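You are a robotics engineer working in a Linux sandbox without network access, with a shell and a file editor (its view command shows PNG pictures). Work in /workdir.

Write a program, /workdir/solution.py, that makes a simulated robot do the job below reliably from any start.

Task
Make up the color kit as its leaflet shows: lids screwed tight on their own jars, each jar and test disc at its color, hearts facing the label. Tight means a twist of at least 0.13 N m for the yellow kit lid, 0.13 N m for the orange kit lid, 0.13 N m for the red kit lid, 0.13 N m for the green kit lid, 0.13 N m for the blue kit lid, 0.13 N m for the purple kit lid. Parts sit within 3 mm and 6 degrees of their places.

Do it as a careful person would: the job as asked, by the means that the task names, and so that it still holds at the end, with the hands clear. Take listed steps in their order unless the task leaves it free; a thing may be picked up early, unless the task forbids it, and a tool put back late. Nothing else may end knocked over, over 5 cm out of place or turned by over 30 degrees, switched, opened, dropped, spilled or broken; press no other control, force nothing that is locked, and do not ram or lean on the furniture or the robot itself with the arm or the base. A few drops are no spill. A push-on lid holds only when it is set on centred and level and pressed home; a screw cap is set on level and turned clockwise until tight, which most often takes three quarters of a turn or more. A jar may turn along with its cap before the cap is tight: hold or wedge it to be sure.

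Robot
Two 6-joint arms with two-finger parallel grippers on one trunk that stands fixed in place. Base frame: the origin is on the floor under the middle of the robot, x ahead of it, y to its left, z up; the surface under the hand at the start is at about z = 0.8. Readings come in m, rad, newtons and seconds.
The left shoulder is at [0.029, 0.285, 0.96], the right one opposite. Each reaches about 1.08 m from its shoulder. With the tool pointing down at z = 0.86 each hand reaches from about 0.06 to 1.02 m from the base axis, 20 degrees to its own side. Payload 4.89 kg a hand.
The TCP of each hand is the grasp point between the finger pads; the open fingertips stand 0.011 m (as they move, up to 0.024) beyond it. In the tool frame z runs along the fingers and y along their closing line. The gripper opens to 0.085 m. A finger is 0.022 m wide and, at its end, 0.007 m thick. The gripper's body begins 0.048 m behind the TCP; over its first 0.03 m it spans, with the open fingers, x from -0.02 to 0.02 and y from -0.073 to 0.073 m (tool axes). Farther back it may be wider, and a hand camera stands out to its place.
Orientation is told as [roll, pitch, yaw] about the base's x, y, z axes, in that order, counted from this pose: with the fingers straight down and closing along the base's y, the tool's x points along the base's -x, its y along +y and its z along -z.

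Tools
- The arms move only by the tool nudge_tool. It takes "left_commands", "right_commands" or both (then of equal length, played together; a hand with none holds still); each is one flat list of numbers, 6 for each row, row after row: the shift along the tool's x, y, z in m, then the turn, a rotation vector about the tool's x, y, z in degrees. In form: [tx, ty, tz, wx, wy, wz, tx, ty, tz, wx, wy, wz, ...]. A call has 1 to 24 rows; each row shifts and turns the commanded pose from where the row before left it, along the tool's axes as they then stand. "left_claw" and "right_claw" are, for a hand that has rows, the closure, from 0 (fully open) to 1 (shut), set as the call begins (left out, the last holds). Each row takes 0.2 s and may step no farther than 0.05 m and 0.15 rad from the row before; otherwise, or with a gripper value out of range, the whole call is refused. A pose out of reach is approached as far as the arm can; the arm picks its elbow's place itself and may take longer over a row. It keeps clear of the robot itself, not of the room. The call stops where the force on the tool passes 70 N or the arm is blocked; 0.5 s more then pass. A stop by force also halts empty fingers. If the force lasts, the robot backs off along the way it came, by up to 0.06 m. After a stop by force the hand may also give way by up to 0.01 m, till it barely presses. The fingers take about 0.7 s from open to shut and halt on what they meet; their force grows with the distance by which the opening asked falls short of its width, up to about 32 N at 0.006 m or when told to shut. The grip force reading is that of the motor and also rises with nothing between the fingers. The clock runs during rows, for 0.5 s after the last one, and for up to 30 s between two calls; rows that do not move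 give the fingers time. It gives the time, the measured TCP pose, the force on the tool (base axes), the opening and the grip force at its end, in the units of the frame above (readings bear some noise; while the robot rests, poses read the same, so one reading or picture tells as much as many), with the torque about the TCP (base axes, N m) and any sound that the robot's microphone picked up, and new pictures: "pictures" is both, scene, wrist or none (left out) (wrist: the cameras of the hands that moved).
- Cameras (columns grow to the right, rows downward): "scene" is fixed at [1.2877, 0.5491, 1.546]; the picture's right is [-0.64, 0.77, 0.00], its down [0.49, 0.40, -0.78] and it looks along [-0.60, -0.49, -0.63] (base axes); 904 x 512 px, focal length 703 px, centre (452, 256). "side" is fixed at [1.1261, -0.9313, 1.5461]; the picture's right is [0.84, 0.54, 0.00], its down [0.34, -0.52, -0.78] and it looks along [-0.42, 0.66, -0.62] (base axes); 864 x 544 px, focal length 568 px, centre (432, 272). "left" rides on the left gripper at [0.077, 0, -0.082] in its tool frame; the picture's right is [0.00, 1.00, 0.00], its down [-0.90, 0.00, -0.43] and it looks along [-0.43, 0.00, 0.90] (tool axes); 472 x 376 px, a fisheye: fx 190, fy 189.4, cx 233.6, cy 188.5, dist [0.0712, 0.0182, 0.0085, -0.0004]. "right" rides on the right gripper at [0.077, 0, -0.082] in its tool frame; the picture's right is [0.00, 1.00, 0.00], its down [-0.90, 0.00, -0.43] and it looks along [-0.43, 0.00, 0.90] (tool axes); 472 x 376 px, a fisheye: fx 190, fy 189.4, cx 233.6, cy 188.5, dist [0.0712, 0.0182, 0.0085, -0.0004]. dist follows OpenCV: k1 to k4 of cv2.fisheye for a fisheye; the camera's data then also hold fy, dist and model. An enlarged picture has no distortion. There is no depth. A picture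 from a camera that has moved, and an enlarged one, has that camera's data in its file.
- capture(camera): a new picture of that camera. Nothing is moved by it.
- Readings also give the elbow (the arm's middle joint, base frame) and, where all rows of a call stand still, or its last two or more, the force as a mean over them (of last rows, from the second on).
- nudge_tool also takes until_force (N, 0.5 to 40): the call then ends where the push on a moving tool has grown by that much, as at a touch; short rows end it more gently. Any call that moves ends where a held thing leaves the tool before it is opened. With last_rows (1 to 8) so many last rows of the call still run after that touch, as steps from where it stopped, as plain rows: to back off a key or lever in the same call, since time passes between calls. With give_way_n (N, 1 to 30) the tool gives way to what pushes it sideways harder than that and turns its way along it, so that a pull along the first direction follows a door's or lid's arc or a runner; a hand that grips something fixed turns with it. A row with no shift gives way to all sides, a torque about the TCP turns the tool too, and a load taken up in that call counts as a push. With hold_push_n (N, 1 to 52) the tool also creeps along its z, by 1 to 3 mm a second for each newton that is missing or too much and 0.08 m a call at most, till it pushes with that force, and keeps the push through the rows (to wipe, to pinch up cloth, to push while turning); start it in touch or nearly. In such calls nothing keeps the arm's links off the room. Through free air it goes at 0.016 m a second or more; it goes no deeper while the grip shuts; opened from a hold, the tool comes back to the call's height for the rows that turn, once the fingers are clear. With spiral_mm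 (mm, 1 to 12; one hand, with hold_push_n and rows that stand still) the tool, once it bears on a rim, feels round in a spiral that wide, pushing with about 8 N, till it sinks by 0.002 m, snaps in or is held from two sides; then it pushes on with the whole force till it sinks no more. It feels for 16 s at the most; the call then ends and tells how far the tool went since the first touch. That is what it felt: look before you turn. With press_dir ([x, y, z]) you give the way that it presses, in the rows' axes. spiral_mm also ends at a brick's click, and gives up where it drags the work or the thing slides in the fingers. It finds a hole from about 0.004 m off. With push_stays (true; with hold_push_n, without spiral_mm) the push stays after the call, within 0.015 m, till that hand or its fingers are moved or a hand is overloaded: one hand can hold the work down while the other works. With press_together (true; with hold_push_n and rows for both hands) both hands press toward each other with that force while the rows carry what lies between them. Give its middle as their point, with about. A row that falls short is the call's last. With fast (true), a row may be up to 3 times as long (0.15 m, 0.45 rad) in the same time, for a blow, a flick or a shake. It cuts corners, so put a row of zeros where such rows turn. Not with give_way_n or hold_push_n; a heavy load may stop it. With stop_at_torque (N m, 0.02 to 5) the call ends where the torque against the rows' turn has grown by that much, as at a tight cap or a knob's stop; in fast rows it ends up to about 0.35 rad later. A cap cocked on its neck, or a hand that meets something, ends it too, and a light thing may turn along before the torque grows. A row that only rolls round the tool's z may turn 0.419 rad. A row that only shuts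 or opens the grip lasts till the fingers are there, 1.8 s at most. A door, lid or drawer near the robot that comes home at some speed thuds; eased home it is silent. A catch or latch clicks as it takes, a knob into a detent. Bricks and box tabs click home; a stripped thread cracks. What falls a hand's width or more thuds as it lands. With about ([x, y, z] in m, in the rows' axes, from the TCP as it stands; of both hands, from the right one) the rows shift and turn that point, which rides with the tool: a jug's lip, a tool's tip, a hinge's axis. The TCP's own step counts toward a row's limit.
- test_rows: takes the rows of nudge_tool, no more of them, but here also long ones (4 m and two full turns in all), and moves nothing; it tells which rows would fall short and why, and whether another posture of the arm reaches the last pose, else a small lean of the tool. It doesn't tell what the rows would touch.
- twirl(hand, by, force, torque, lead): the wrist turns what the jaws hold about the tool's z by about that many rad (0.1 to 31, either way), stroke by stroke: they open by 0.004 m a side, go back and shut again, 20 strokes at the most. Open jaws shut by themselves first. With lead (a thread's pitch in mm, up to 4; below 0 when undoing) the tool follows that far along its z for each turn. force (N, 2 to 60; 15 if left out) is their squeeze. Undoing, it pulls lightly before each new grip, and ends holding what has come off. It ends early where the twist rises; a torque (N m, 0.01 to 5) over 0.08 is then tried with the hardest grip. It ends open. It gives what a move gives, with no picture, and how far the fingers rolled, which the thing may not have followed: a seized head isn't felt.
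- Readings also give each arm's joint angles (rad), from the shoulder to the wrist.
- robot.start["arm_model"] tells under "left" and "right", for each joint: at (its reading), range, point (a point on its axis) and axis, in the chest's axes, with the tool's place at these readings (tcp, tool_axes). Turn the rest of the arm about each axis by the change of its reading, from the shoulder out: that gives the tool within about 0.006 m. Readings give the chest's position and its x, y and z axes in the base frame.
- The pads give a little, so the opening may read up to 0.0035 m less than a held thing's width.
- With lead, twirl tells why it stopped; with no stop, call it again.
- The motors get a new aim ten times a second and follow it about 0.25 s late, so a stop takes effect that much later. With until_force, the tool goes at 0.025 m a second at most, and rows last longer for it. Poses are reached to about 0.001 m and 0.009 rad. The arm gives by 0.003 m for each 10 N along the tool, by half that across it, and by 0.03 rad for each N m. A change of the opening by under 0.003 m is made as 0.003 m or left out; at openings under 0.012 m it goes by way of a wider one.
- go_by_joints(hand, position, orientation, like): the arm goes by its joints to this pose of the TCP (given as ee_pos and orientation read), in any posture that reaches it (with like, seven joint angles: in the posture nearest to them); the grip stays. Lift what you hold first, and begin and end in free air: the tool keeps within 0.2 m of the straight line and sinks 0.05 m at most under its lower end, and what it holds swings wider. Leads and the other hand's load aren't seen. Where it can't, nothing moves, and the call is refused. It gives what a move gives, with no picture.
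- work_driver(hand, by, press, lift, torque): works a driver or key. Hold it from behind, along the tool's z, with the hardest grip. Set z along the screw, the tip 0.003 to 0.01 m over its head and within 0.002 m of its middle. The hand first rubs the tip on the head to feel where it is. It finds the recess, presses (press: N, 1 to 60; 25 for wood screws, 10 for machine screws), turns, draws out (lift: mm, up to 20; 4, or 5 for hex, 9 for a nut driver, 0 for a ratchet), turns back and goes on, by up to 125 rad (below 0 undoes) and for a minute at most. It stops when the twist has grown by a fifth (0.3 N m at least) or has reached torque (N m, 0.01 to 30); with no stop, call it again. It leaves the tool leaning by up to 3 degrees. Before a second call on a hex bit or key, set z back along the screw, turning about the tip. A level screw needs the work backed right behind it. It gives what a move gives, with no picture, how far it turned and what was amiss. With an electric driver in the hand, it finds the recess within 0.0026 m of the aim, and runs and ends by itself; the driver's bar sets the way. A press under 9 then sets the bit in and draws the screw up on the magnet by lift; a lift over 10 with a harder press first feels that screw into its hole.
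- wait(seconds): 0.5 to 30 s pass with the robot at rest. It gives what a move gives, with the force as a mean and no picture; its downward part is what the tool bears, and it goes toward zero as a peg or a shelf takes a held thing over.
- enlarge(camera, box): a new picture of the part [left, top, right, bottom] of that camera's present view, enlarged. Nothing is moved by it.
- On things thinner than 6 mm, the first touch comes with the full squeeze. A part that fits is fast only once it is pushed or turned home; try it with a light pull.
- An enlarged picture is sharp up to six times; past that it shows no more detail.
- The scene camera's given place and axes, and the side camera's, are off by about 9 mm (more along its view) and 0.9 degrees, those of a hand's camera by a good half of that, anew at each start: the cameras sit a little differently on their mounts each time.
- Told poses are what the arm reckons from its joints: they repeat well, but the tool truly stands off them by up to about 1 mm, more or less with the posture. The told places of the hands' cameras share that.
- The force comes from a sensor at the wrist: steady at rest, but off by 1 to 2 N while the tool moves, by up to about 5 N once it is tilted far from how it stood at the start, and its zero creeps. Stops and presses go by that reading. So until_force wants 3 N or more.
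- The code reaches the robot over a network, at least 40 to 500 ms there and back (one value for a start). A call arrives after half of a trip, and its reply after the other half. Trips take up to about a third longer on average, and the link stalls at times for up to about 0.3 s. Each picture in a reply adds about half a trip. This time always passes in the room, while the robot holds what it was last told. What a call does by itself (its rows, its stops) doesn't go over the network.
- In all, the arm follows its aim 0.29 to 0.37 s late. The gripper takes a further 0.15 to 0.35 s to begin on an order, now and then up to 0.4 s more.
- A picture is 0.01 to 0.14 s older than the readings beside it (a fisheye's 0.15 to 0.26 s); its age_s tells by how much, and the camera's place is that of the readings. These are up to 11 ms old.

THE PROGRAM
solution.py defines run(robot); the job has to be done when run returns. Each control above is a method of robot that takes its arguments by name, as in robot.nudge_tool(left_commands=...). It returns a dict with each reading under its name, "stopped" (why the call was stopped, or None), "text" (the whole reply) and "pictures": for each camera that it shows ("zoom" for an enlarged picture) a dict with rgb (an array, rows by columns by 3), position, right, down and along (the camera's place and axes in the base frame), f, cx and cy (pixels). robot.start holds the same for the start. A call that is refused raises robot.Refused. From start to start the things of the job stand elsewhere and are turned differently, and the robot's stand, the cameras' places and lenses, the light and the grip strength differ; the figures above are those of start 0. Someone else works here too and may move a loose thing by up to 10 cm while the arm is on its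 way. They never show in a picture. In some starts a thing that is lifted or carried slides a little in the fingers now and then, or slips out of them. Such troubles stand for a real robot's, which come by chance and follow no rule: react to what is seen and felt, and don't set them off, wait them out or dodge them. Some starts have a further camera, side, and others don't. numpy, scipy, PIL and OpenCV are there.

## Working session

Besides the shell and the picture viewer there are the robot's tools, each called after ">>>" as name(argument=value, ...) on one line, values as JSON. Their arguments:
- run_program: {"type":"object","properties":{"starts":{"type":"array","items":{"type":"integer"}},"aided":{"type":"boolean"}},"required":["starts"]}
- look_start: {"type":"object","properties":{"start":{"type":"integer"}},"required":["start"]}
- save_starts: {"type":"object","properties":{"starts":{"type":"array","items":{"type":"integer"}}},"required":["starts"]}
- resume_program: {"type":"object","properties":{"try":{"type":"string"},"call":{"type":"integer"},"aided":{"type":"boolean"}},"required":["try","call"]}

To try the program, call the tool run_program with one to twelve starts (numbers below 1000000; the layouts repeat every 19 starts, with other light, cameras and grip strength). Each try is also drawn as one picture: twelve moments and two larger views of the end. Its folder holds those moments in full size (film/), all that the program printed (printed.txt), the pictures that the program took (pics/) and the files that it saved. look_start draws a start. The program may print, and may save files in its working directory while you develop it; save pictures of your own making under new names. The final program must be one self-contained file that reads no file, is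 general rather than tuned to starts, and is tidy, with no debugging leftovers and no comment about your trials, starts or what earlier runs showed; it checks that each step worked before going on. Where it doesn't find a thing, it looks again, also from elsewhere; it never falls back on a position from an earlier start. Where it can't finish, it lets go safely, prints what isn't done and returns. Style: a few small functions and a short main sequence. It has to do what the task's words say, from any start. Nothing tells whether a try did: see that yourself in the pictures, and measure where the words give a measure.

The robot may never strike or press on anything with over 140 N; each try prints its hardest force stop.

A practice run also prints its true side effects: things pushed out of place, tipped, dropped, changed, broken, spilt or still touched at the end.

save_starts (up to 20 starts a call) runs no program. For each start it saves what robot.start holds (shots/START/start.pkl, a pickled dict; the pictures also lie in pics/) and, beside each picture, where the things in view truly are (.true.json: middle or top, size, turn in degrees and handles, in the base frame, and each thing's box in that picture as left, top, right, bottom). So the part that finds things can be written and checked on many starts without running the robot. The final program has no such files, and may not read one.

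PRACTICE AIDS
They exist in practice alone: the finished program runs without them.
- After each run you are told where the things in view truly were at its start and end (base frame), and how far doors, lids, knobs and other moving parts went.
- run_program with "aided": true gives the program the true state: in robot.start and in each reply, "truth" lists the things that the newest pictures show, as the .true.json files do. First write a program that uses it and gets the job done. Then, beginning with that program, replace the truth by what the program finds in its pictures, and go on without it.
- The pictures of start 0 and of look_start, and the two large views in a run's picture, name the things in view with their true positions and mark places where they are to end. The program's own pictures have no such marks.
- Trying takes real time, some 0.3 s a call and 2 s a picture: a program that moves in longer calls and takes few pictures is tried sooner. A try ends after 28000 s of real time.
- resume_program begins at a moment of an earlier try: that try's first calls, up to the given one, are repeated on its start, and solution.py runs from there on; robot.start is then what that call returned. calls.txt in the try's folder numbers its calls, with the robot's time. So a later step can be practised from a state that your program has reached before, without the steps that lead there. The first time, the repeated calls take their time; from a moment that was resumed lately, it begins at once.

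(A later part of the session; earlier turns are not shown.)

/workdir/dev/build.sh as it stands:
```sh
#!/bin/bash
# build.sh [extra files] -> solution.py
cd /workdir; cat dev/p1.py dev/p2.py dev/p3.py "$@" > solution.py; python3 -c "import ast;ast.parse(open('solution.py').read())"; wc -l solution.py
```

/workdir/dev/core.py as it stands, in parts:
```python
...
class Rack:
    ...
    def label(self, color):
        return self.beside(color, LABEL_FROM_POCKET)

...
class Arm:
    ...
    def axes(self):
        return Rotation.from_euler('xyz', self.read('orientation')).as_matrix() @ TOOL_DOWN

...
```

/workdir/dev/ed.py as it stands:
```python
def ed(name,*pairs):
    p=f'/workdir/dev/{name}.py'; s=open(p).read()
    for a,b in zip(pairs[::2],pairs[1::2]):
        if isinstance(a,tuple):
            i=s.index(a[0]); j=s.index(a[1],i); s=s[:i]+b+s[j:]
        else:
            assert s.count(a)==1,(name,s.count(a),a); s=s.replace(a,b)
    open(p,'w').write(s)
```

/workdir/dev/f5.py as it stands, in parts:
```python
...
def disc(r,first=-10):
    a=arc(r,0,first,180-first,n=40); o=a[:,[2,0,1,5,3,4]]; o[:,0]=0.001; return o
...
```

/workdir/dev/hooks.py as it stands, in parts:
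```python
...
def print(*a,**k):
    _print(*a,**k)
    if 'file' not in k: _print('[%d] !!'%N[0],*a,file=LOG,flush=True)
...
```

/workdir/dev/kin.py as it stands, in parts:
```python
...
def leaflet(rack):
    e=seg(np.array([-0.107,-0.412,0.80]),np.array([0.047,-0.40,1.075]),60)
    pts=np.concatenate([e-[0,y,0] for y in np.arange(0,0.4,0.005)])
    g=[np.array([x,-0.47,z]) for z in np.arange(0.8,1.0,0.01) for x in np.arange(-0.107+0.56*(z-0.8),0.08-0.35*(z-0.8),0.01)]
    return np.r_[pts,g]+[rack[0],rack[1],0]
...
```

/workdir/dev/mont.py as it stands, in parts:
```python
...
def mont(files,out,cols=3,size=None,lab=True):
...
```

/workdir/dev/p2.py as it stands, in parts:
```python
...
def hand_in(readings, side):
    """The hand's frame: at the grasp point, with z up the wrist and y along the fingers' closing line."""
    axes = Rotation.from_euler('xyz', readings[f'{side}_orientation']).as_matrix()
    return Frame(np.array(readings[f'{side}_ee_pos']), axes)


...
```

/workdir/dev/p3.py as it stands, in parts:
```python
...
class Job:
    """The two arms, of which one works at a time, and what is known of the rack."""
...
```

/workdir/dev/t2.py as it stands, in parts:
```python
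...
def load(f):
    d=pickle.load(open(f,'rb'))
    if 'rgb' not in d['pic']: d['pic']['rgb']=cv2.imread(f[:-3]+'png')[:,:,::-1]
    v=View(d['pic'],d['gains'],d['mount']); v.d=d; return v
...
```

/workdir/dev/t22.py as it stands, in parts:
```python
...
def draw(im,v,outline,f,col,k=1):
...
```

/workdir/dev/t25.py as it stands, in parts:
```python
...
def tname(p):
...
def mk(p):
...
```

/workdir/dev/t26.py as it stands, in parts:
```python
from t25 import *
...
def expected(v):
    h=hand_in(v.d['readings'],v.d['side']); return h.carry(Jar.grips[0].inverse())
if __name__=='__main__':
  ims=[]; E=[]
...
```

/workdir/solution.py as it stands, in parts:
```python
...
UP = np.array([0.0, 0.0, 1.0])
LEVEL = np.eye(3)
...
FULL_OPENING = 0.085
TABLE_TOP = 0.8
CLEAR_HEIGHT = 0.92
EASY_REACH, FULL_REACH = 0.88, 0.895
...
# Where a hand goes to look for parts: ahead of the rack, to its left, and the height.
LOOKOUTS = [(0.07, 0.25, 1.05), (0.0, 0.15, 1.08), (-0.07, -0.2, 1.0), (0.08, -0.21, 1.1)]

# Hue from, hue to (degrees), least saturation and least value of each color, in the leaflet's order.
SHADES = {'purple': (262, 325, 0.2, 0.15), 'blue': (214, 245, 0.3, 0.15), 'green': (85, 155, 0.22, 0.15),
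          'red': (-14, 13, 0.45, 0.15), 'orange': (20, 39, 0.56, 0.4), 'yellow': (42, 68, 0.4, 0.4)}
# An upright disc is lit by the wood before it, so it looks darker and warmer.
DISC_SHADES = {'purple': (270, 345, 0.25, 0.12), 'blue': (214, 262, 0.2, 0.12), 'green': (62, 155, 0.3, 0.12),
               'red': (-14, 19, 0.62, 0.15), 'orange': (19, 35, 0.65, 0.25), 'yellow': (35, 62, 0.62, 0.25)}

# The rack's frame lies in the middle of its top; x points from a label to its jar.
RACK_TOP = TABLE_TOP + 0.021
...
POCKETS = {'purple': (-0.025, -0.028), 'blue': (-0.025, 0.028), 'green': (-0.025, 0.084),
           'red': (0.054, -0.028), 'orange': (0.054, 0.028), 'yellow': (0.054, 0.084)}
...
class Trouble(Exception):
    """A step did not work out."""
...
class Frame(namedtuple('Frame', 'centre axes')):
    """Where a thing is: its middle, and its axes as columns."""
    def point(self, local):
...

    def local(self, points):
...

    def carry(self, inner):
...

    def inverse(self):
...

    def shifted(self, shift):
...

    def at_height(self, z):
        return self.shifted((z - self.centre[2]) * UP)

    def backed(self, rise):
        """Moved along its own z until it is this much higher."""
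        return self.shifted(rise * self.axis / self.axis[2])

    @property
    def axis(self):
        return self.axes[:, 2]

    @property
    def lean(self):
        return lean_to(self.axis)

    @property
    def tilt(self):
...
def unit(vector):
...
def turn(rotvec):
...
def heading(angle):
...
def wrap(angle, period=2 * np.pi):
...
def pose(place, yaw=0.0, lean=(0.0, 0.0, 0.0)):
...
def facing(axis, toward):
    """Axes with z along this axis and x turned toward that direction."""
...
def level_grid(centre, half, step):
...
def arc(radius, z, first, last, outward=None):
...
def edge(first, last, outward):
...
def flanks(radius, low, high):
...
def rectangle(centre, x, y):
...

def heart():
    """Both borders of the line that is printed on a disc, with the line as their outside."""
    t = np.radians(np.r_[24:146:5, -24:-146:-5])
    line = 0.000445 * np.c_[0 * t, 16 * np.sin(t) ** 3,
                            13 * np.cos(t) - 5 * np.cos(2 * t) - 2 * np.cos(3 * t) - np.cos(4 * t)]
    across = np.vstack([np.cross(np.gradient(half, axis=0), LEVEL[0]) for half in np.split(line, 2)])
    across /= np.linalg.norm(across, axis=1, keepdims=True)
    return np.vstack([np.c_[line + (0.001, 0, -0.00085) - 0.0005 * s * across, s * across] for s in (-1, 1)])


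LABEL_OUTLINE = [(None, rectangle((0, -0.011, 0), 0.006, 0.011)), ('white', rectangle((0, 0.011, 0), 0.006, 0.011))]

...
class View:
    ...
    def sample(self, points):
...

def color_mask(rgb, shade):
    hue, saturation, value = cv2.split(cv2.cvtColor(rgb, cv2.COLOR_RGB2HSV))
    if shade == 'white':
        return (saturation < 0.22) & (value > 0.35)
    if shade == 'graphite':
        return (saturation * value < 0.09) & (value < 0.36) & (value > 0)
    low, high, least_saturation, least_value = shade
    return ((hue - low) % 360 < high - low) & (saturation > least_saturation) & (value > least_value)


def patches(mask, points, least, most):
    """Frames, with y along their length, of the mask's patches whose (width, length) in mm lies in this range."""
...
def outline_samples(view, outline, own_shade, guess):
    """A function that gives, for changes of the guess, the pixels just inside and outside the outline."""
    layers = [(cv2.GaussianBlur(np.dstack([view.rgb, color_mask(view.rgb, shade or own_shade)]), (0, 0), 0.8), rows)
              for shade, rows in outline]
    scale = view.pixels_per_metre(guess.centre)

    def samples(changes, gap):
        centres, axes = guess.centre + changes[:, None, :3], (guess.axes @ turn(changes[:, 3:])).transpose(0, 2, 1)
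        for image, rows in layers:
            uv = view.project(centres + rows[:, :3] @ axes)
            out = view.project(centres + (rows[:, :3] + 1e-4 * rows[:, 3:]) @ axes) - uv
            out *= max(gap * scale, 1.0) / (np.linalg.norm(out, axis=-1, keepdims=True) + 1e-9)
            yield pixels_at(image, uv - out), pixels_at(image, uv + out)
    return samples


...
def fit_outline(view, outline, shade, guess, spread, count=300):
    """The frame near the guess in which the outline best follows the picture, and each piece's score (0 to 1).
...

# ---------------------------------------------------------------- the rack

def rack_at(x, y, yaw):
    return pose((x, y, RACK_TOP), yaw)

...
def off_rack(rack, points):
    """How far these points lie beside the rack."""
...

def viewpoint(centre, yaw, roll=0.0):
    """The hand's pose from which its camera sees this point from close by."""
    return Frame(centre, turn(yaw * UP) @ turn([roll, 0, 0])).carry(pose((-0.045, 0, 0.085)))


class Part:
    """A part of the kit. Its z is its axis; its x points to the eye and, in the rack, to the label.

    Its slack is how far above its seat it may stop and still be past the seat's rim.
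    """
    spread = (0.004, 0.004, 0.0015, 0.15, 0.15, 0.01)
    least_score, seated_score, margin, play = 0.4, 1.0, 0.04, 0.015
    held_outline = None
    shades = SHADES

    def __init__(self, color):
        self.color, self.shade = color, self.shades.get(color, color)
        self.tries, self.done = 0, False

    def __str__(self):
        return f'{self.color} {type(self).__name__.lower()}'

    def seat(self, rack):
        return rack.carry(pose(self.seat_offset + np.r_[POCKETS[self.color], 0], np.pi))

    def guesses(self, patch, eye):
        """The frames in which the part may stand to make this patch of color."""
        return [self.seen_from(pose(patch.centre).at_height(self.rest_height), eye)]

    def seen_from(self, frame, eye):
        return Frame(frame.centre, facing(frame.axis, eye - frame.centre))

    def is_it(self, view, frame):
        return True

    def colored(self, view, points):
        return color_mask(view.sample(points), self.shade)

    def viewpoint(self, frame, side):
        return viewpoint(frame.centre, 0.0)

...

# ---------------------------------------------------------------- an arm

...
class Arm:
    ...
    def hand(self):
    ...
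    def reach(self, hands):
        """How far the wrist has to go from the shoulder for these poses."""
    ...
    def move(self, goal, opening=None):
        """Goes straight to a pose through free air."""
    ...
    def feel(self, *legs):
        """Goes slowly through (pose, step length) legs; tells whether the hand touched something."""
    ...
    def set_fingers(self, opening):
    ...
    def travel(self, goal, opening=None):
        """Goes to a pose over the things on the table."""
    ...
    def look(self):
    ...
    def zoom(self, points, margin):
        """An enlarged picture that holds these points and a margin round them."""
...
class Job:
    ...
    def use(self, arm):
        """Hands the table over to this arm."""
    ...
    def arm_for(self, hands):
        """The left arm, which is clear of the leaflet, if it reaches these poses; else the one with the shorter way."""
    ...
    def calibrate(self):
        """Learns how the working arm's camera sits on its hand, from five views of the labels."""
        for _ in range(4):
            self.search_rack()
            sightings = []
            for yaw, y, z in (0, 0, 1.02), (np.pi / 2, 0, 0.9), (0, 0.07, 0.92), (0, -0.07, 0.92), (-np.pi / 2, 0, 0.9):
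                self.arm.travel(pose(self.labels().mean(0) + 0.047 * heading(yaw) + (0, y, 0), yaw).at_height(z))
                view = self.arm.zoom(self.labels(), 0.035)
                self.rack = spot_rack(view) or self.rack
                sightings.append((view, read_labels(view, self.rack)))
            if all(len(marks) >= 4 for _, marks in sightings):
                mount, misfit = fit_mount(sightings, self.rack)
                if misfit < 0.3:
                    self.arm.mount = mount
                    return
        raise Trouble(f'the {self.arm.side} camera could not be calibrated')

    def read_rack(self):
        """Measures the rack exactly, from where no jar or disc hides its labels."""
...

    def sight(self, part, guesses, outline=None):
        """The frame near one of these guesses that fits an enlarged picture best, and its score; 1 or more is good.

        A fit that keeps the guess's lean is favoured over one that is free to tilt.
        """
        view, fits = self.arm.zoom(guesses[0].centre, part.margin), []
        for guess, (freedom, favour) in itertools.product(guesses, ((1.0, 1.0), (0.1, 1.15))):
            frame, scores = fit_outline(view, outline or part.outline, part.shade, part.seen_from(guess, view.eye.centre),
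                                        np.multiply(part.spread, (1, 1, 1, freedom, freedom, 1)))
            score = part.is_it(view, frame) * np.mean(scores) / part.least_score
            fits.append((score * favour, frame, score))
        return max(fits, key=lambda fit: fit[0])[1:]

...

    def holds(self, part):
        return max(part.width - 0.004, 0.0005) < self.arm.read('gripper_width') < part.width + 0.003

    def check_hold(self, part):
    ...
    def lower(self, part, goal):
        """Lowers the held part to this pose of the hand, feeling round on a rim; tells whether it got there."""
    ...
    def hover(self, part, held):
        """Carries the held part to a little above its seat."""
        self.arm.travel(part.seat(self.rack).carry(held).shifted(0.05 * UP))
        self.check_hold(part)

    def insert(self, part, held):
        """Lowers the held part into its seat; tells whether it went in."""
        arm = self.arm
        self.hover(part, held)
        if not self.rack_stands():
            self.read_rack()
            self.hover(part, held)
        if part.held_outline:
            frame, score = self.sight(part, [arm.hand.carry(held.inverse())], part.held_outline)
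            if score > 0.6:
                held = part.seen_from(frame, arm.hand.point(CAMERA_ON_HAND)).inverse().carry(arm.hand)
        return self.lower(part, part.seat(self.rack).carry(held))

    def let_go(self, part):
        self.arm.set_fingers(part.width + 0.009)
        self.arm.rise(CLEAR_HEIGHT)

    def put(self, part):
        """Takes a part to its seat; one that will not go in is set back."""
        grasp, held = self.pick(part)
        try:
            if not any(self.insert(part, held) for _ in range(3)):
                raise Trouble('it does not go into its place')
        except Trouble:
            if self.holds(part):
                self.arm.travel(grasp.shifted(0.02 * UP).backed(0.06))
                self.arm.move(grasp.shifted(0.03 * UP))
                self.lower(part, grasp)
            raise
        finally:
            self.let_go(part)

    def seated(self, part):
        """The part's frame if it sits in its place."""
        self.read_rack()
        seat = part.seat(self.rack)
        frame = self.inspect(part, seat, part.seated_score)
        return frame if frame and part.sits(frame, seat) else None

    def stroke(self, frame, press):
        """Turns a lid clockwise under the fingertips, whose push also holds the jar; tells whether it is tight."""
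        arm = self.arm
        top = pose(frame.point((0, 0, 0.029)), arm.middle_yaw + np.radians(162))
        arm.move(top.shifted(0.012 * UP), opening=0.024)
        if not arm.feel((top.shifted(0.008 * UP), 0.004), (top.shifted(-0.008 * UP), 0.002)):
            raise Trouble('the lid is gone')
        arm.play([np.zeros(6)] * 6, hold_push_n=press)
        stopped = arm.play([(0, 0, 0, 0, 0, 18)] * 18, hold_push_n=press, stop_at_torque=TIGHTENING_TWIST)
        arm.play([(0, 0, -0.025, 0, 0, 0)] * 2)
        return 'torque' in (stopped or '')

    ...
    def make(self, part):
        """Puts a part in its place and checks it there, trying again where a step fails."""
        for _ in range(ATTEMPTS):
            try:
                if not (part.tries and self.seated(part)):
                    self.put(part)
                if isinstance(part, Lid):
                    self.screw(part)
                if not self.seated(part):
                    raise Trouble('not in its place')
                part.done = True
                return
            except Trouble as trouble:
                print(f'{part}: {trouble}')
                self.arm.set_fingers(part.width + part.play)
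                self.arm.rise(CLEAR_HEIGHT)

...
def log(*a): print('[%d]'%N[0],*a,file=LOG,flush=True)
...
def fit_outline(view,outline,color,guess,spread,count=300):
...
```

```bash
cd /workdir/dev; for n in p1 p2 p3 hooks; do cp $n.py ${n}_019.py; done
cat > e20.py <<'EOF'
from ed import ed
ed('p1',
"TABLE_TOP = 0.8\n","TABLE_TOP, BOARD_TOP = 0.8, 0.806\n",
"'orange': (19, 35, 0.65, 0.25), 'yellow': (35, 62, 0.62, 0.25)}\n",
"'orange': (19, 35, 0.65, 0.25), 'yellow': (35, 62, 0.62, 0.25)}\nWOOD = (15, 48, 0.2, 0.15)\n",
("def heart():","LABEL_OUTLINE"),
'''def heart():
    """Points of the line that is printed on a disc."""
    t = np.radians(np.r_[20:165:5, -20:-165:-5])
    height = 13 * np.cos(t) - 5 * np.cos(2 * t) - 2 * np.cos(3 * t) - np.cos(4 * t)
    return 0.000445 * np.c_[0 * t, 16 * np.sin(t) ** 3, height] + (0.001, 0, 0.0011)


''',
"def color_mask(rgb, shade):","def color_mask(rgb, shade, strictness=1.0):",
"(value < 0.36) & (value > 0)","(value < 0.36 / strictness) & (value > 0)",
"    return ((hue - low) % 360 < high - low) & (saturation > least_saturation) & (value > least_value)",
"    return ((hue - low) % 360 < high - low) & (saturation > strictness * least_saturation) & (value > least_value)",
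'''    layers = [(cv2.GaussianBlur(np.dstack([view.rgb, color_mask(view.rgb, shade or own_shade)]), (0, 0), 0.8), rows)
              for shade, rows in outline]
''',
'''    masks = [color_mask(view.rgb, shade or own_shade, 0.8) for shade, _ in outline]
    images = [cv2.GaussianBlur(np.dstack([view.rgb, mask]), (0, 0), 0.8) for mask in masks]
''',
"        for image, rows in layers:","        for image, (_, rows) in zip(images, outline):",
'''

# ---------------------------------------------------------------- the rack
''',
'''

def read_heart(view, disc):
    """How far the heart on a disc is rolled from upright, and how much darker its line is than the disc."""
    rolls = np.radians(np.arange(-180, 180, 2))
    lines, depths = heart() @ turn(rolls[:, None] * LEVEL[0]).transpose(0, 2, 1), []
    for shift in itertools.product([0], *[np.linspace(-0.0012, 0.0012, 7)] * 2):
        inner, line, outer = (view.sample(disc.point(lines * (1, k, k) + shift)).max(-1) + 0.02 for k in (0.8, 1, 1.2))
        depths.append(np.log(np.minimum(inner, outer) / line).mean(1))
    return rolls[np.max(depths, 0).argmax()], np.max(depths)


# ---------------------------------------------------------------- the rack
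''',
'''    @property
    def axis(self):''',
'''    def rolled(self, angle):
        """Turned about its own x."""
        return Frame(self.centre, self.axes @ turn([angle, 0, 0]))

    @property
    def roll(self):
        return np.arctan2(self.axes[2, 1], self.axes[2, 2])

    @property
    def axis(self):''')

ed('p2',
("def viewpoint(centre","# ---------------------------------------------------------------- an arm"),
'''def viewpoint(centre, yaw, roll=0.0):
    """The hand's pose from which its camera sees this point from close by."""
    return pose(centre, yaw).rolled(roll).carry(pose((-0.045, 0, 0.085)))


class Part:
    """A part of the kit. Its z is its axis; its x points to the eye and, in the rack, to the label.

    Its slack is how far above its seat it may stop and still be past the seat's rim.
    """
    spread, held_spread = (0.004, 0.004, 0.0015, 0.15, 0.15, 0.01), None
    least_score, seated_score = 0.4, 1.0
    margin, play, lift = 0.04, 0.015, 0.05
    shades = SHADES

    def __init__(self, color):
        self.color, self.shade = color, self.shades.get(color, color)
        self.tried, self.done = False, False
        self.askew, self.snags = None, []

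    def __str__(self):
        return f'{self.color} {type(self).__name__.lower()}'

    def seat(self, rack):
        return rack.carry(pose(self.seat_offset + np.r_[POCKETS[self.color], 0], np.pi))

    def guesses(self, patch):
        """The frames in which the part may stand to make this patch of color."""
        return [patch.at_height(self.rest_height)]

    def seen_from(self, frame, eye):
        return Frame(frame.centre, facing(frame.axis, eye - frame.centre))

    def confirm(self, view, frame):
        """The fitted frame, corrected by the part's face, and how well that face suits the part (0 to 1)."""
        return frame, 1.0

    def viewpoint(self, frame, side):
        return viewpoint(frame.centre, 0.0)

    def grips_for(self, frame):
        return self.grips

    def stances(self, frame, side):
        """Frames of the part to lay a grip on, the preferred ones first."""
        yaws = np.radians(sorted(range(-45, 135, 15), key=lambda yaw: abs(yaw - 60)))
        return [pose(frame.centre, side * yaw + np.pi, frame.lean) for yaw in yaws]

    def held(self, frame, grip):
        """The hand in the frame that the part is to have in its seat."""
        return grip

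    def sits(self, frame, seat):
        shift = seat.local(frame.centre)
        return np.hypot(*shift[:2]) < 0.0045 and -0.006 < shift[2] < self.slack + 0.0005 and frame.tilt < 0.14


class Jar(Part):
    outline = [(None, np.vstack([arc(0.0157, 0.0022, 110, 250), arc(0.0163, 0.014, -56, 56)]))]
    rest_height, patch_height, patch_size = 0.818, 0.824, ((22, 26), (46, 58))
    least_score, held_spread = 0.22, (0.002, 0.0007, 0.001, 0.02, 0.15, 0.01)
    seat_offset, slack = np.array([0, 0, 0.007]), 0.004
    width = 0.037
    grips = [grip((0, 0, -0.0016), width)]

    def confirm(self, view, frame):
        """Its paint is of one even color."""
        paint = view.sample(frame.point(level_grid(0.008 * UP, (0.006, 0.006), 0.0005)))
        dark, usual = np.percentile(paint.max(-1), (5, 50))
        return frame, color_mask(paint, self.shade, 0.8).mean() > 0.7 and dark > 0.7 * usual


class Lid(Part):
    outline = [(None, arc(0.0163, 0.005, 0, 359))]
    rest_height, patch_height, patch_size = 0.809, 0.814, ((22, 26), (46, 58))
    held_spread = Jar.held_spread
    seat_offset, slack = np.array([0, 0, 0.0214]), 0.0022
    width = 0.038
    grips = [grip((0, 0, -0.0032), width)]

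    def confirm(self, view, frame):
        """A white number tag covers its middle."""
        tag = view.sample(frame.point(level_grid(0.005 * UP, (0.005, 0.005), 0.0005)))
        return frame, color_mask(tag, self.shade).mean() < 0.5


class Disc(Part):
    """Gripped with a lean in its own plane, which keeps the wrist off the leaflet beside the disc holder."""
    outline = [(None, arc(0.01587, 0, -10, 190)[:, [2, 0, 1, 5, 3, 4]])]
    rest_height, patch_height, patch_size = 0.826, 0.831, ((2, 20), (36, 44))
    spread = (0.004, 0.004, 0.0002, 0.001, 0.06, 0.1)
    least_score, seated_score, play = 0.18, 0.25, 0.012
    shades = DISC_SHADES
    seat_offset, slack = np.array([-0.037, 0, 0.006]), 0.007
    width = 0.002
    grips = [grip((0, -0.0015, 0.004), width, yaw=-90, pitch=35), grip((0, -0.001, 0.003), width, yaw=-90, pitch=20)]

    def seen_from(self, frame, eye):
        frame = frame.rolled(-frame.roll)
        return frame if frame.local(eye)[0] > 0 else frame.carry(pose(np.zeros(3), np.pi))

    def confirm(self, view, frame):
        """Its heart may be too dim to read in the rack, where the rim alone scores enough."""
        roll, depth = read_heart(view, frame)
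        return frame.rolled(roll if depth > 0.4 else 0.0), 1.0 if depth > 0.32 else 0.25

    def viewpoint(self, frame, side):
        return viewpoint(frame.centre, frame.yaw + np.pi, -0.6 if side < 0 else 0.0)

    def stances(self, frame, side):
        """The fingers set it upright about its lower edge. Its roll is undone by leaning less, here or at the seat."""
        upright = pose(frame.centre + 0.015 * frame.axes[2, 0] * heading(frame.yaw), frame.yaw)
        return [upright.rolled(np.clip(frame.roll, -0.5, 0))]

    def held(self, frame, grip):
        return pose(np.zeros(3)).rolled(-np.clip(frame.roll, 0, 0.5)).carry(grip)

    def sits(self, frame, seat):
        shift, turned = seat.local(frame.centre), max(abs(wrap(frame.yaw - seat.yaw)), abs(frame.roll))
        return np.hypot(*shift[:2]) < 0.0045 and abs(shift[2]) < 0.003 and turned < 0.12


class Block(Part):
    """Gripped by its ends, with a lean away from the leaflet."""
    outline = [(None, rectangle((0, 0, 0.006), 0.0347, 0.0058))]
    rest_height, patch_height, patch_size = 0.812, 0.815, ((7, 58), (34, 100))
    spread = (0.004, 0.004, 0.001, 0.02, 0.02, 0.1)
    least_score, margin, slack = 0.27, 0.055, 0.0018
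    width = 0.0697
    grips = [grip((0, 0.005, 0.0045), width, yaw=-90, pitch=35)]

    def seat(self, rack):
        return rack.carry(pose((-0.030, -0.0881, 0.003), np.pi))

    def guesses(self, patch):
        return [pose(patch.centre, patch.yaw + np.pi / 2).at_height(self.rest_height)]

    def seen_from(self, frame, eye):
        return frame

    def viewpoint(self, frame, side):
        return self.stances(frame, side)[0].carry(self.grips[0]).backed(0.06)

    def stances(self, frame, side):
        return [pose(frame.centre, wrap(frame.yaw + 0.7, np.pi) - 0.7 + np.pi)]

    def sits(self, frame, seat):
        return super().sits(frame, seat) and abs(wrap(frame.yaw - seat.yaw, np.pi)) < 0.08


class Bottle(Part):
    """Gripped from well to its side, which keeps the wrist off the leaflet."""
    outline = [(None, np.vstack([flanks(0.0139, -0.022, 0.004), arc(0.0135, -0.0283, -49, 49, -UP)])),
               (None, arc(0.0122, 0.016, -49, 49, UP)), ('white', arc(0.0114, 0.0283, 110, 250))]
    rest_height, patch_height, patch_size = 0.833, 0.824, ((12, 22), (40, 75))
    spread = (0.005, 0.005, 0.002, 0.15, 0.15, 0.01)
    least_score, margin, slack = 0.33, 0.05, 0.006
    width = 0.0276
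    grips = [grip((0.0045, 0, -0.001), width, pitch=55)]

    def seat(self, rack):
        return rack.carry(pose((0.0478, -0.0878, 0.018), -np.pi / 2))

    def confirm(self, view, frame):
        """Its body is colored from flank to flank."""
        body = level_grid(np.zeros(3), (0.012, 0.0125), 0.001)[..., [2, 1, 0]] - 0.0125 * UP
        return frame, color_mask(view.sample(frame.point(body)), self.shade, 0.8).mean() > 0.9

    def viewpoint(self, frame, side):
        return pose(frame.centre, -np.pi / 2).carry(self.grips[0]).backed(0.055)

    def stances(self, frame, side):
        return [pose(frame.centre, -np.pi / 2, frame.lean)]


class LyingBottle(Bottle):
    """A bottle that lies on a free spot, from where the usual grip stands it up."""
    outline = [(None, flanks(0.0139, -0.022, 0.004)), Bottle.outline[1], ('white', flanks(0.0114, 0.019, 0.027))]
    rest_height, patch_height, patch_size = 0.82, 0.82, ((20, 30), (42, 65))
    spread = (0.005, 0.005, 0.002, 0.15, 0.02, 0.01)
    lift = 0.1

    def viewpoint(self, frame, side):
        return viewpoint(frame.centre, 0.0)

    def stances(self, frame, side):
        return [Frame(frame.centre, facing(unit(frame.axis * (1, 1, 0)), -UP))]


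class FallenBottle(LyingBottle):
    """A bottle that lies anywhere. It is first laid on a free spot, with its cap toward the left arm."""

    def __init__(self, color, spot):
        super().__init__(color)
        self.spot, self.tried = spot, True

    def seat(self, rack):
        return Frame(self.spot, facing(heading(2.6), -UP)).at_height(self.rest_height)

    def guesses(self, patch):
        return [Frame(patch.centre - 0.006 * way, facing(way, -UP)) for way in ()] or [
            Frame(patch.centre + 0.006 * way, facing(way, -UP)) for way in (patch.axes[:, 1], -patch.axes[:, 1])]

    def grips_for(self, frame):
        """The hand leans away from the leaflet, with its camera uppermost."""
        stance = self.stances(frame, 1)[0]
        lean, roll = np.clip(50 * stance.axis @ heading(2.3), -35, 35), 8 * stance.axes[1, 1]
        yaw, pitch = (0, lean - 90) if lean > 0 else (180, 90 - lean)
        return [pose(np.zeros(3), -np.radians(roll)).carry(grip((0.0025, 0, -0.006), self.width, yaw, pitch))]

    def viewpoint(self, frame, side):
        return self.stances(frame, side)[0].carry(self.grips_for(frame)[0]).backed(0.08)


def candidates(view, rack, part):
    """Patches of the part's color and size that the camera sees fairly steeply, the likeliest first."""
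    def distance(a, b):
        return np.linalg.norm((a.centre - b.centre)[:2])

    points = level_grid(rack.at_height(part.patch_height).centre, (0.22, 0.55), 0.001)
    rgb, found = view.sample(points), []
    for strictness in 1.0, 0.8, 1.2:
        mask = color_mask(rgb, part.shade, strictness).astype(np.uint8)
        mask = cv2.morphologyEx(mask, cv2.MORPH_CLOSE, np.ones((3, 3)))
        cv2.drawContours(mask, cv2.findContours(mask, cv2.RETR_EXTERNAL, cv2.CHAIN_APPROX_SIMPLE)[0], -1, 1, -1)
        for patch in sorted(patches(mask, points, *part.patch_size), key=lambda patch: distance(patch, view.eye)):
            if distance(patch, view.eye) < 0.32 and all(distance(patch, other) > 0.008 for other in found):
                found.append(patch)
    return [patch for patch in found if part.tried or off_rack(rack, patch.centre)]


def clutter(view, rack, frame):
    """Points of the things that stand round a part."""
    points = level_grid(frame.at_height(RACK_TOP).centre, (0.09, 0.09), 0.003)
    rgb = view.sample(points)
    taken = np.any([color_mask(rgb, shade) for shade in [*SHADES.values(), 'graphite']], 0)
    if off_rack(rack, frame.centre):
        taken |= off_rack(rack, points) == 0
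    return list(points[taken & (np.linalg.norm((points - frame.centre)[..., :2], axis=-1) > 0.032)])


def free_spot(view, rack):
    """The point of the board, left of the rack, that lies farthest from all that is not bare wood."""
    points = level_grid(rack.at_height(BOARD_TOP).centre + (0, 0.25, 0), (0.16, 0.16), 0.002)
    bare = color_mask(view.sample(points), WOOD) & (off_rack(rack, points) > 0)
    room = cv2.distanceTransform(np.pad(cv2.medianBlur(bare.astype(np.uint8), 5), 1), cv2.DIST_L2, 3)[1:-1, 1:-1]
    if room.max() < 20:
        raise Trouble('no room on the board')
    return points[np.unravel_index(room.argmax(), room.shape)]


def fingers(hand):
    return hand.point([(x, y, -0.02) for x in (-0.011, 0.011) for y in (-0.045, -0.034, 0.034, 0.045)])


def best_grasp(grasps, obstacles):
    """The pose of the hand whose fingers have the most room and close most nearly level."""
    def merit(hand):
        room = cdist(fingers(hand)[:, :2], np.reshape(obstacles, (-1, 3))[:, :2]).min(initial=0.04)
        return round(room - 0.1 * abs(hand.axes[2, 1]), 2)

    return max(grasps, key=merit)


''',
'''        return [Frame(patch.centre - 0.006 * way, facing(way, -UP)) for way in ()] or [
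            Frame(patch.centre + 0.006 * way, facing(way, -UP)) for way in (patch.axes[:, 1], -patch.axes[:, 1])]''',
'''        return [Frame(patch.centre + 0.006 * way, facing(way, -UP)) for way in (patch.axes[:, 1], -patch.axes[:, 1])]''')

ed('p3',
("    def sight(","    def holds("),
'''    def sight(self, part, guesses, spread, rises=(0,)):
        """The frame near one of these guesses that fits an enlarged picture best, and its score; 1 or more is good.

        The guesses are also tried higher up their line of sight by these rises. A fit that keeps its lean is favoured.
        """
        view, fits = self.arm.zoom(guesses[0].centre, part.margin), []
        ray = view.eye.centre - guesses[0].centre
        for guess, rise, (freedom, favour) in itertools.product(guesses, rises, ((1.0, 1.0), (0.1, 1.15))):
            start = part.seen_from(guess.shifted(rise * ray / ray[2]), view.eye.centre)
            frame, scores = fit_outline(view, part.outline, part.shade, start,
                                        np.multiply(spread, (1, 1, 1, freedom, freedom, 1)))
            frame, suits = part.confirm(view, frame)
            score = suits * np.mean(scores) / part.least_score
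            fits.append((score * favour, frame, score))
        return max(fits, key=lambda fit: fit[0])[1:]

    def side_of(self, frame):
        return 1 if frame.centre[1] > self.rack.centre[1] or not off_rack(self.rack, frame.centre) else -1

    def inspect(self, part, guess, least_score=1.0, rises=(0,)):
        """Measures a part from close by; None if it is not there."""
        self.arm.travel(part.viewpoint(guess, self.side_of(guess)), opening=0.07)
        frame, score = self.sight(part, [guess], part.spread, rises)
        return frame if score > least_score else None

    def look_out(self, x, y, z):
        lookout = pose(self.rack.centre + (x, y, 0)).at_height(z)
        self.use(self.arm_for([lookout])).travel(lookout, opening=FULL_OPENING)
        return self.arm.look()

    def search(self, part):
        """The part's rough frame and the clutter round it, from the first lookout that shows it; else None."""
        if part.askew:
            return part.askew, list(part.seat(self.rack).point([(-0.04, 0, 0), (0.04, 0, 0)]))
        for lookout in list(self.lookouts):
            view, rises = self.look_out(*lookout), RISES if part.tried else (0,)
            fits = [self.sight(part, part.guesses(patch), part.spread, rises)
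                    for patch in candidates(view, self.rack, part)[:6]]
            frame, score = max(fits, key=lambda fit: fit[1], default=(None, 0))
            if score > 1:
                self.lookouts.sort(key=lambda other: abs(other[1] - lookout[1]))
                return frame, clutter(view, self.rack, frame)
        return None

    def choose_grip(self, part, frame):
        """The first of the part's grips with which one arm reaches both it and its seat; that arm takes over."""
        side = self.side_of(frame)
        for grip in part.grips_for(frame):
            hands = [end.carry(grip) for end in (part.stances(frame, side)[0], part.seat(self.rack))]
            hands.append(part.viewpoint(frame, side))
            arm = self.arm_for(hands)
            if arm.reach(hands) < FULL_REACH:
                break
        if arm is not self.arm:
            self.use(arm)
            self.read_rack()
        return grip

    def take(self, part, grasp):
        """Shuts the fingers on a part and lifts it."""
        arm, above = self.arm, grasp.backed(0.055)
        arm.move(above, opening=part.width + part.play)
        if arm.feel((above, 0.004), (grasp, 0.004)) and np.linalg.norm(arm.hand.centre - grasp.centre) > 0.002:
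            part.snags.extend(fingers(grasp))
            raise Trouble('the fingers met something')
        arm.set_fingers(0)
        arm.move(arm.hand.shifted(0.02 * UP))
        self.check_hold(part)

    def pick(self, part, rough, obstacles):
        """Measures a part and lifts it; returns the hand's pose at the grasp and in the part's frame."""
        grip = self.choose_grip(part, rough)
        least_score = part.seated_score if part.askew else 1.0
        frame = self.inspect(part, rough, least_score, (0, -0.004, 0.004) if part.tried else (0,))
        if not frame:
            raise Trouble('gone from where it was seen')
        grasps = [stance.carry(grip) for stance in part.stances(frame, self.side_of(frame))]
        grasp = best_grasp(grasps, obstacles + part.snags)
        self.take(part, grasp)
        return grasp, part.held(frame, grip)

''',
"carry(held).shifted(0.05 * UP))","carry(held).shifted(part.lift * UP))",
'''        if part.held_outline:
            frame, score = self.sight(part, [arm.hand.carry(held.inverse())], part.held_outline)''',
'''        if part.held_spread:
            frame, score = self.sight(part, [arm.hand.carry(held.inverse())], part.held_spread)''',
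'''    def put(self, part):
        """Takes a part to its seat; one that will not go in is set back."""
        grasp, held = self.pick(part)''',
'''    def transfer(self, part, rough, obstacles):
        """Takes a part to its seat; one that will not go in is set back."""
        grasp, held = self.pick(part, rough, obstacles)''',
("    def seated(","    def stroke("),
'''    def put(self, part):
        """Finds a part and takes it to its seat, a fallen bottle by way of a free spot."""
        found = self.search(part)
        if not found and isinstance(part, Bottle):
            fallen = FallenBottle(part.color, free_spot(self.look_out(*LOOKOUTS[0]), self.rack))
            found = self.search(fallen)
            if found:
                self.transfer(fallen, *found)
                part, found = LyingBottle(part.color), (fallen.seat(self.rack), [])
        if not found:
            raise Trouble('not found')
        self.transfer(part, *found)

    def seated(self, part):
        """The part's frame if it sits in its place; one that is there but askew is noted as such."""
        self.read_rack()
        seat = part.seat(self.rack)
        frame = self.inspect(part, seat, part.seated_score)
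        part.askew = None if not frame or part.sits(frame, seat) else frame
        return None if part.askew else frame

''',
"if not (part.tries and self.seated(part)):","if not (part.tried and self.seated(part)):",
'''                self.arm.rise(CLEAR_HEIGHT)

    def make_all''','''                self.arm.rise(CLEAR_HEIGHT)
            finally:
                part.tried = True

    def make_all''',
'''            sightings = []
            for yaw, y, z in (0, 0, 1.02), (np.pi / 2, 0, 0.9), (0, 0.07, 0.92), (0, -0.07, 0.92), (-np.pi / 2, 0, 0.9):''',
'''            sightings = []
            for yaw, y, z in CALIBRATION_VIEWS:''')
ed('p1',
"(0.08, -0.21, 1.1)]\n",
'''(0.08, -0.21, 1.1)]
# The hand's yaw, its shift to the left and its height for each picture that calibrates its camera.
CALIBRATION_VIEWS = [(0, 0, 1.02), (np.pi / 2, 0, 0.9), (0, 0.07, 0.92), (0, -0.07, 0.92), (-np.pi / 2, 0, 0.9)]
# How much higher than on the board a part may have come to rest once it has been handled.
RISES = (0, -0.006, 0.008, 0.015, 0.023, 0.031)
''')
EOF
python3 e20.py && ./build.sh && awk 'length>120{print FILENAME": "FNR}' ../solution.py; python3 -m pyflakes ../solution.py 2>&1 | head
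```

```text
1070 solution.py
python3.13: No module named pyflakes
```

```bash
cd /workdir/dev; python3 - <<'EOF'
from ed import ed
ed('hooks',"'Bottle':'%s kit bottle'}[k]","'Bottle':'%s kit bottle','LyingBottle':'%s kit bottle','FallenBottle':'%s kit bottle'}[k]",
"def rl(f): return 'roll %.1f lean %.1f'%tuple(np.degrees(f.lean@turn(f.yaw*UP))[:2])","def rl(f): return 'roll %.1f lean %.1f'%(np.degrees(f.roll),np.degrees(np.arcsin(f.axes[2,0])))")
EOF
cat > t32.py <<'EOF'
from t26 import *
import time
from multiprocessing import Pool
class FA:
    def __init__(s,v): s.v=v
    def zoom(s,*a): return s.v
def replay(a):
    kind,f,p,s,c,t=a; v=load(f); part=mk(p); T=tr(v,tname(p)); job=Job.__new__(Job); job.arm=FA(v)
    true=T is not None and np.linalg.norm(c-T['centre'])<0.014
    k=p.split()[1]
    if kind=='held':
        g=hand_in(v.d['readings'],v.d['side']).carry(part.grips[0].inverse())
    else:
        g=pose(c if not true else np.array(T['centre'])+(0.002,-0.0015,0))
        if k=='disc': g=pose(g.centre,np.radians(T['yaw']+271) if true else 0).at_height(0.827 if kind=='seat' else 0.826)
        if k=='block': g=pose(g.centre,np.radians(T['yaw']+91) if T else 0).at_height(0.824 if kind=='seat' else 0.812)
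    fr,sc=job.sight(part,[g],part.held_spread if kind=='held' else part.spread)
    return k,kind,true,s,sc,((fr.centre-T['centre'])*1000 if true else np.zeros(3)),np.degrees(fr.tilt)-(T['tilt'] if true else 0),f,p
if __name__=='__main__':
    sel=[]
    G=collections.defaultdict(list)
    for a in A: G[a[2].split()[1],a[0]].append(a)
    for (k,kind),L in G.items():
        if k in sys.argv[1:]:
            L=sorted(L,key=lambda a:a[3]); n=len(L)
            sel+=L if n<=60 else [a for i,a in enumerate(L) if i%max(1,n//40)==0 or 0.45<a[3]<1.55 and k!='disc' and kind=='far']
    print(len(sel)); t=time.time()
    with Pool(2) as P: O=P.map(replay,sel)
    print(time.time()-t); pickle.dump(O,open('/workdir/v/o32_%s.pkl'%sys.argv[1],'wb'))
    G=collections.defaultdict(list)
    for o in O: G[o[:3]].append(o)
    for k in sorted(G):
        L=G[k]; s=np.sort([o[4] for o in L]); e=np.array([np.r_[o[5],o[6]] for o in L])
        print(k,len(L),(s[:7] if k[2] else s[-7:]).round(2),*(('mean',e.mean(0).round(1),'sd',e.std(0).round(1)) if k[2] else ()))
EOF
OMP_NUM_THREADS=1 OPENBLAS_NUM_THREADS=1 timeout 570 python3 t32.py bottle block jar
```

```text
458
69.6564507484436
('block', 'far', np.False_) 7 [0.08 0.18 0.25 0.29 0.32 0.59 0.78]
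('block', 'far', np.True_) 34 [1.51 1.53 1.54 1.56 1.57 1.6  1.61] mean [ 0.7  0.8 -1.6  0. ] sd [1.2 1.4 3.3 0. ]
('block', 'near', np.True_) 32 [1.03 1.09 1.11 1.11 1.11 1.13 1.15] mean [ 0.  -0.8 -1.   0. ] sd [0.8 1.1 3.9 0. ]
('block', 'seat', np.True_) 24 [1.34 1.35 1.35 1.37 1.38 1.42 1.58] mean [-0.  -1.  -0.4  0. ] sd [0.7 0.4 0.7 0. ]
('bottle', 'far', np.False_) 9 [0. 0. 0. 0. 0. 0. 0.]
('bottle', 'far', np.True_) 17 [0. 0. 0. 0. 0. 0. 0.] mean [-0.3  0.3  4.   5.6] sd [1.1 1.1 2.7 3.9]
('bottle', 'near', np.True_) 12 [1.36 1.51 1.52 1.54 1.56 1.62 1.65] mean [ 0.  -0.4  1.4  0.3] sd [0.7 0.5 0.7 0.1]
('bottle', 'seat', np.True_) 30 [0.   0.   1.71 1.72 1.73 1.73 1.73] mean [ 0.2 -0.2  1.7  0.9] sd [0.7 0.8 0.5 1.1]
('jar', 'far', np.False_) 23 [0. 0. 0. 0. 0. 0. 0.]
('jar', 'far', np.True_) 38 [2.11 2.17 2.27 2.27 2.28 2.31 2.36] mean [0.4 0.2 0.3 0.2] sd [0.8 0.4 1.1 0.4]
('jar', 'held', np.True_) 75 [0.89 0.93 1.02 1.09 1.11 1.11 1.13] mean [ 0.1 -0.1  0.8 -0.2] sd [0.7 0.6 0.6 1. ]
('jar', 'near', np.False_) 3 [0. 0. 0.]
('jar', 'near', np.True_) 75 [1.47 1.55 1.75 1.76 1.87 1.87 1.92] mean [-0.2  0.1  1.1  0.1] sd [0.9 0.5 0.5 1.8]
('jar', 'seat', np.False_) 5 [0. 0. 0. 0. 0.]
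('jar', 'seat', np.True_) 74 [1.98 2.09 2.12 2.12 2.16 2.17 2.2 ] mean [-0.3  0.   1.3  0.5] sd [0.8 0.5 0.7 0.3]
```

```bash
cd /workdir/dev; cat > t33.py <<'EOF'
from t26 import *
O=pickle.load(open('/workdir/v/o32_bottle.pkl','rb'))
for o in O:
    if o[0]=='block' and o[2] and (abs(o[5]).max()>2.5 or o[4]<1.2): print(o[1],o[7][14:],round(o[3],2),round(o[4],2),o[5].round(1))
F=[o for o in O if o[0]=='bottle' and o[1]=='far']
ims=[cv2.imread(o[7][:-3]+'png') for o in [o for o in F if not o[2]][:6]+[o for o in F if o[2]][::3]]
mont(ims[:12],'/workdir/v/m.png',6,250)
EOF
python3 t33.py
```

```text
far 019_start35/p0742.pkl 1.1 1.54 [ 3.4  4.1 -9.9]
far 019_start35/p0756.pkl 1.1 1.51 [  3.8   4.4 -10.8]
far 019_start35/p0829.pkl 1.1 1.53 [  3.5   4.4 -10.3]
far 019_start35/p0843.pkl 1.1 1.56 [ 3.3  4.1 -9.6]
far 019_start35/p0857.pkl 1.1 1.69 [ 1.8  1.2 -3.4]
near 019_start26/p0728.pkl 0.7 1.03 [ 0.1 -0.   1. ]
near 019_start26/p0746.pkl 0.7 1.11 [-0.4 -0.  -0.6]
near 019_start26/p0837.pkl 0.7 1.11 [-0.3 -0.1 -0.6]
near 019_start26/p0714.pkl 0.8 1.2 [0.1 0.2 0.8]
near 019_start26/p0821.pkl 0.8 1.15 [-0.4  0.1 -0.9]
near 019_start26/p0852.pkl 0.8 1.13 [-0.4 -0.3 -0.9]
near 019_start35/p0745.pkl 0.9 1.09 [ -1.4  -2.9 -11.4]
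near 019_start35/p0759.pkl 0.9 1.23 [-1.  -2.7 -8.2]
near 019_start35/p0832.pkl 0.9 1.18 [-1.4 -2.6 -8.8]
near 019_start35/p0846.pkl 0.9 1.27 [-0.8 -2.2 -6.9]
near 019_start35/p0860.pkl 0.9 1.11 [ -1.8  -2.9 -12.4]
```

View /workdir/v/m.png

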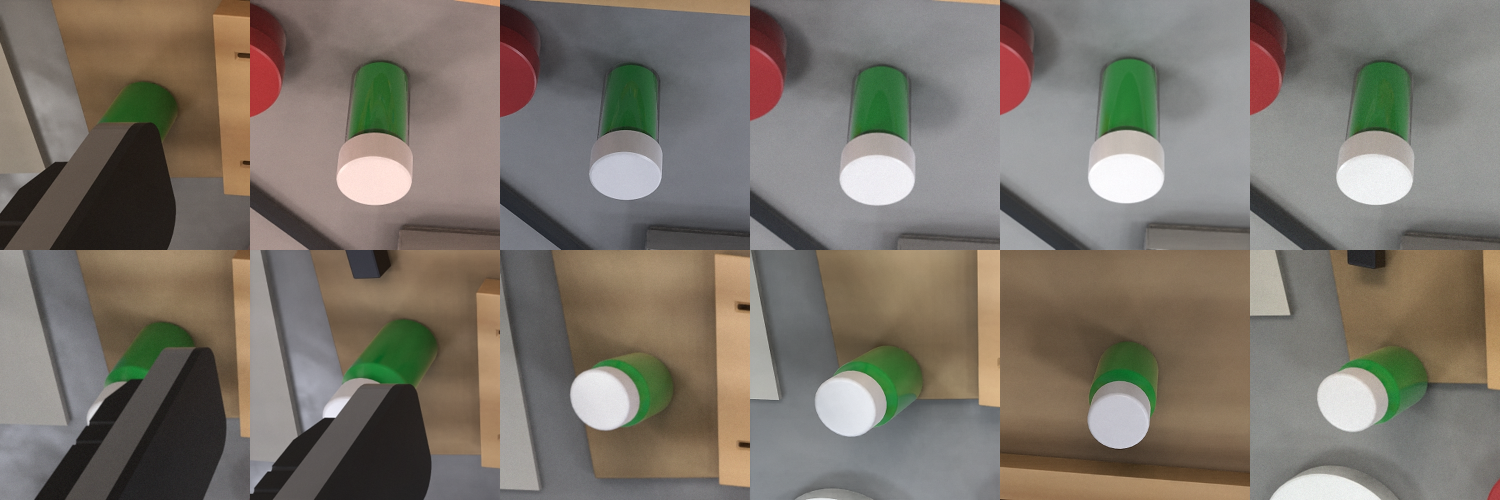

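```bash
cd /workdir/dev; python3 - <<'EOF'
from ed import ed
ed('p2','''        body = level_grid(np.zeros(3), (0.012, 0.0125), 0.001)[..., [2, 1, 0]] - 0.0125 * UP
        return frame, color_mask(view.sample(frame.point(body)), self.shade, 0.8).mean() > 0.9''',
'''        wall = np.array([arc(0.0125, z, -84, 84)[:, :3] for z in np.linspace(-0.015, 0.009, 9)])
        return frame, color_mask(view.sample(frame.point(wall)), self.shade, 0.8).mean() > 0.85''')
EOF
cat > t33.py <<'EOF'
from t26 import *
from t32 import FA
O=pickle.load(open('/workdir/v/o32_bottle.pkl','rb'))
def conf(self,view,frame):
    wall = np.array([arc(0.0125, z, -84, 84)[:, :3] for z in np.linspace(-0.015, 0.009, 9)])
    self.w=getattr(self,'w',[])+[round(float(color_mask(view.sample(frame.point(wall)), self.shade, 0.8).mean()),2)]
    return frame,1
Bottle.confirm=conf
out=collections.defaultdict(list)
for kind,f,p,s,c,t in A:
    if 'bottle' in p:
        v=load(f); T=tr(v,tname(p)); true=T is not None and np.linalg.norm(c-T['centre'])<0.014
        job=Job.__new__(Job); job.arm=FA(v); b=Bottle('green'); fr,sc=job.sight(b,[pose(c)],b.spread); out[kind,bool(true)].append((round(float(sc),1),b.w))
for k in out: print(k,out[k])
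ims=[]
for f in '26/p0728','26/p0714','35/p0745','27/p0716':
  try:
    v=load(R+'019_start'+f+'.pkl'); T=tr(v,'graphite block'); b=Block('graphite'); job=Job.__new__(Job); job.arm=FA(v)
    fr,sc=job.sight(b,[pose(T['centre'],np.radians(T['yaw']+90))],b.spread); im=np.ascontiguousarray((v.rgb[:,:,::-1]*255).astype(np.uint8)); draw(im,v,b.outline,fr,(0,255,255)); ims.append(im); print(f,sc)
  except Exception as e: print(e)
mont(ims,'/workdir/v/m.png',4,380)
EOF
python3 t33.py
```

```text
('far', False) [(1.5, [0.53, 0.57]), (1.4, [0.56, 0.64]), (1.5, [0.53, 0.57]), (1.4, [0.56, 0.56]), (0.5, [0.29, 0.45]), (1.5, [0.52, 0.56]), (1.5, [0.54, 0.56]), (1.4, [0.54, 0.59]), (1.5, [0.56, 0.57])]
('far', True) [(1.7, [1.0, 0.95]), (0.5, [0.74, 0.74]), (1.7, [0.94, 0.8]), (1.7, [1.0, 0.9]), (0.4, [0.87, 0.82]), (1.6, [0.76, 0.76]), (0.3, [0.5, 0.5]), (1.6, [0.95, 0.83]), (0.3, [0.55, 0.55]), (1.6, [1.0, 0.85]), (1.5, [0.99, 0.75]), (1.6, [1.0, 0.96]), (0.4, [0.91, 0.89]), (1.7, [0.98, 0.77]), (1.8, [1.0, 0.92]), (1.8, [1.0, 0.99]), (1.7, [1.0, 0.97])]
('near', True) [(1.7, [1.0, 0.99]), (1.7, [0.97, 0.95]), (1.7, [1.0, 1.0]), (1.5, [1.0, 1.0]), (1.6, [1.0, 0.93]), (1.4, [1.0, 1.0]), (1.5, [0.98, 0.95]), (1.5, [0.99, 0.99]), (1.7, [1.0, 0.95]), (1.8, [1.0, 1.0]), (1.6, [1.0, 1.0]), (1.8, [0.96, 0.97])]
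('seat', True) [(1.8, [1.0, 1.0]), (1.8, [1.0, 1.0]), (1.7, [1.0, 1.0]), (1.7, [1.0, 1.0]), (1.7, [1.0, 1.0]), (1.8, [1.0, 1.0]), (1.7, [1.0, 1.0]), (1.9, [1.0, 1.0]), (1.8, [1.0, 1.0]), (1.8, [1.0, 1.0]), (1.7, [1.0, 1.0]), (1.8, [1.0, 1.0]), (1.7, [1.0, 1.0]), (1.7, [1.0, 1.0]), (1.7, [1.0, 1.0]), (1.7, [1.0, 1.0]), (1.7, [1.0, 1.0]), (1.8, [1.0, 1.0]), (1.8, [1.0, 1.0]), (1.8, [1.0, 1.0]), (1.7, [1.0, 1.0]), (1.8, [1.0, 1.0]), (1.8, [1.0, 1.0]), (1.8, [1.0, 1.0]), (1.8, [1.0, 1.0]), (1.8, [1.0, 1.0]), (1.8, [1.0, 1.0]), (1.8, [1.0, 1.0]), (1.8, [1.0, 1.0]), (1.7, [1.0, 1.0])]
26/p0728 1.0710789
26/p0714 1.199703
35/p0745 1.4270782
[Errno 2] No such file or directory: '/workdir/runs/019_start27/p0716.pkl'
```

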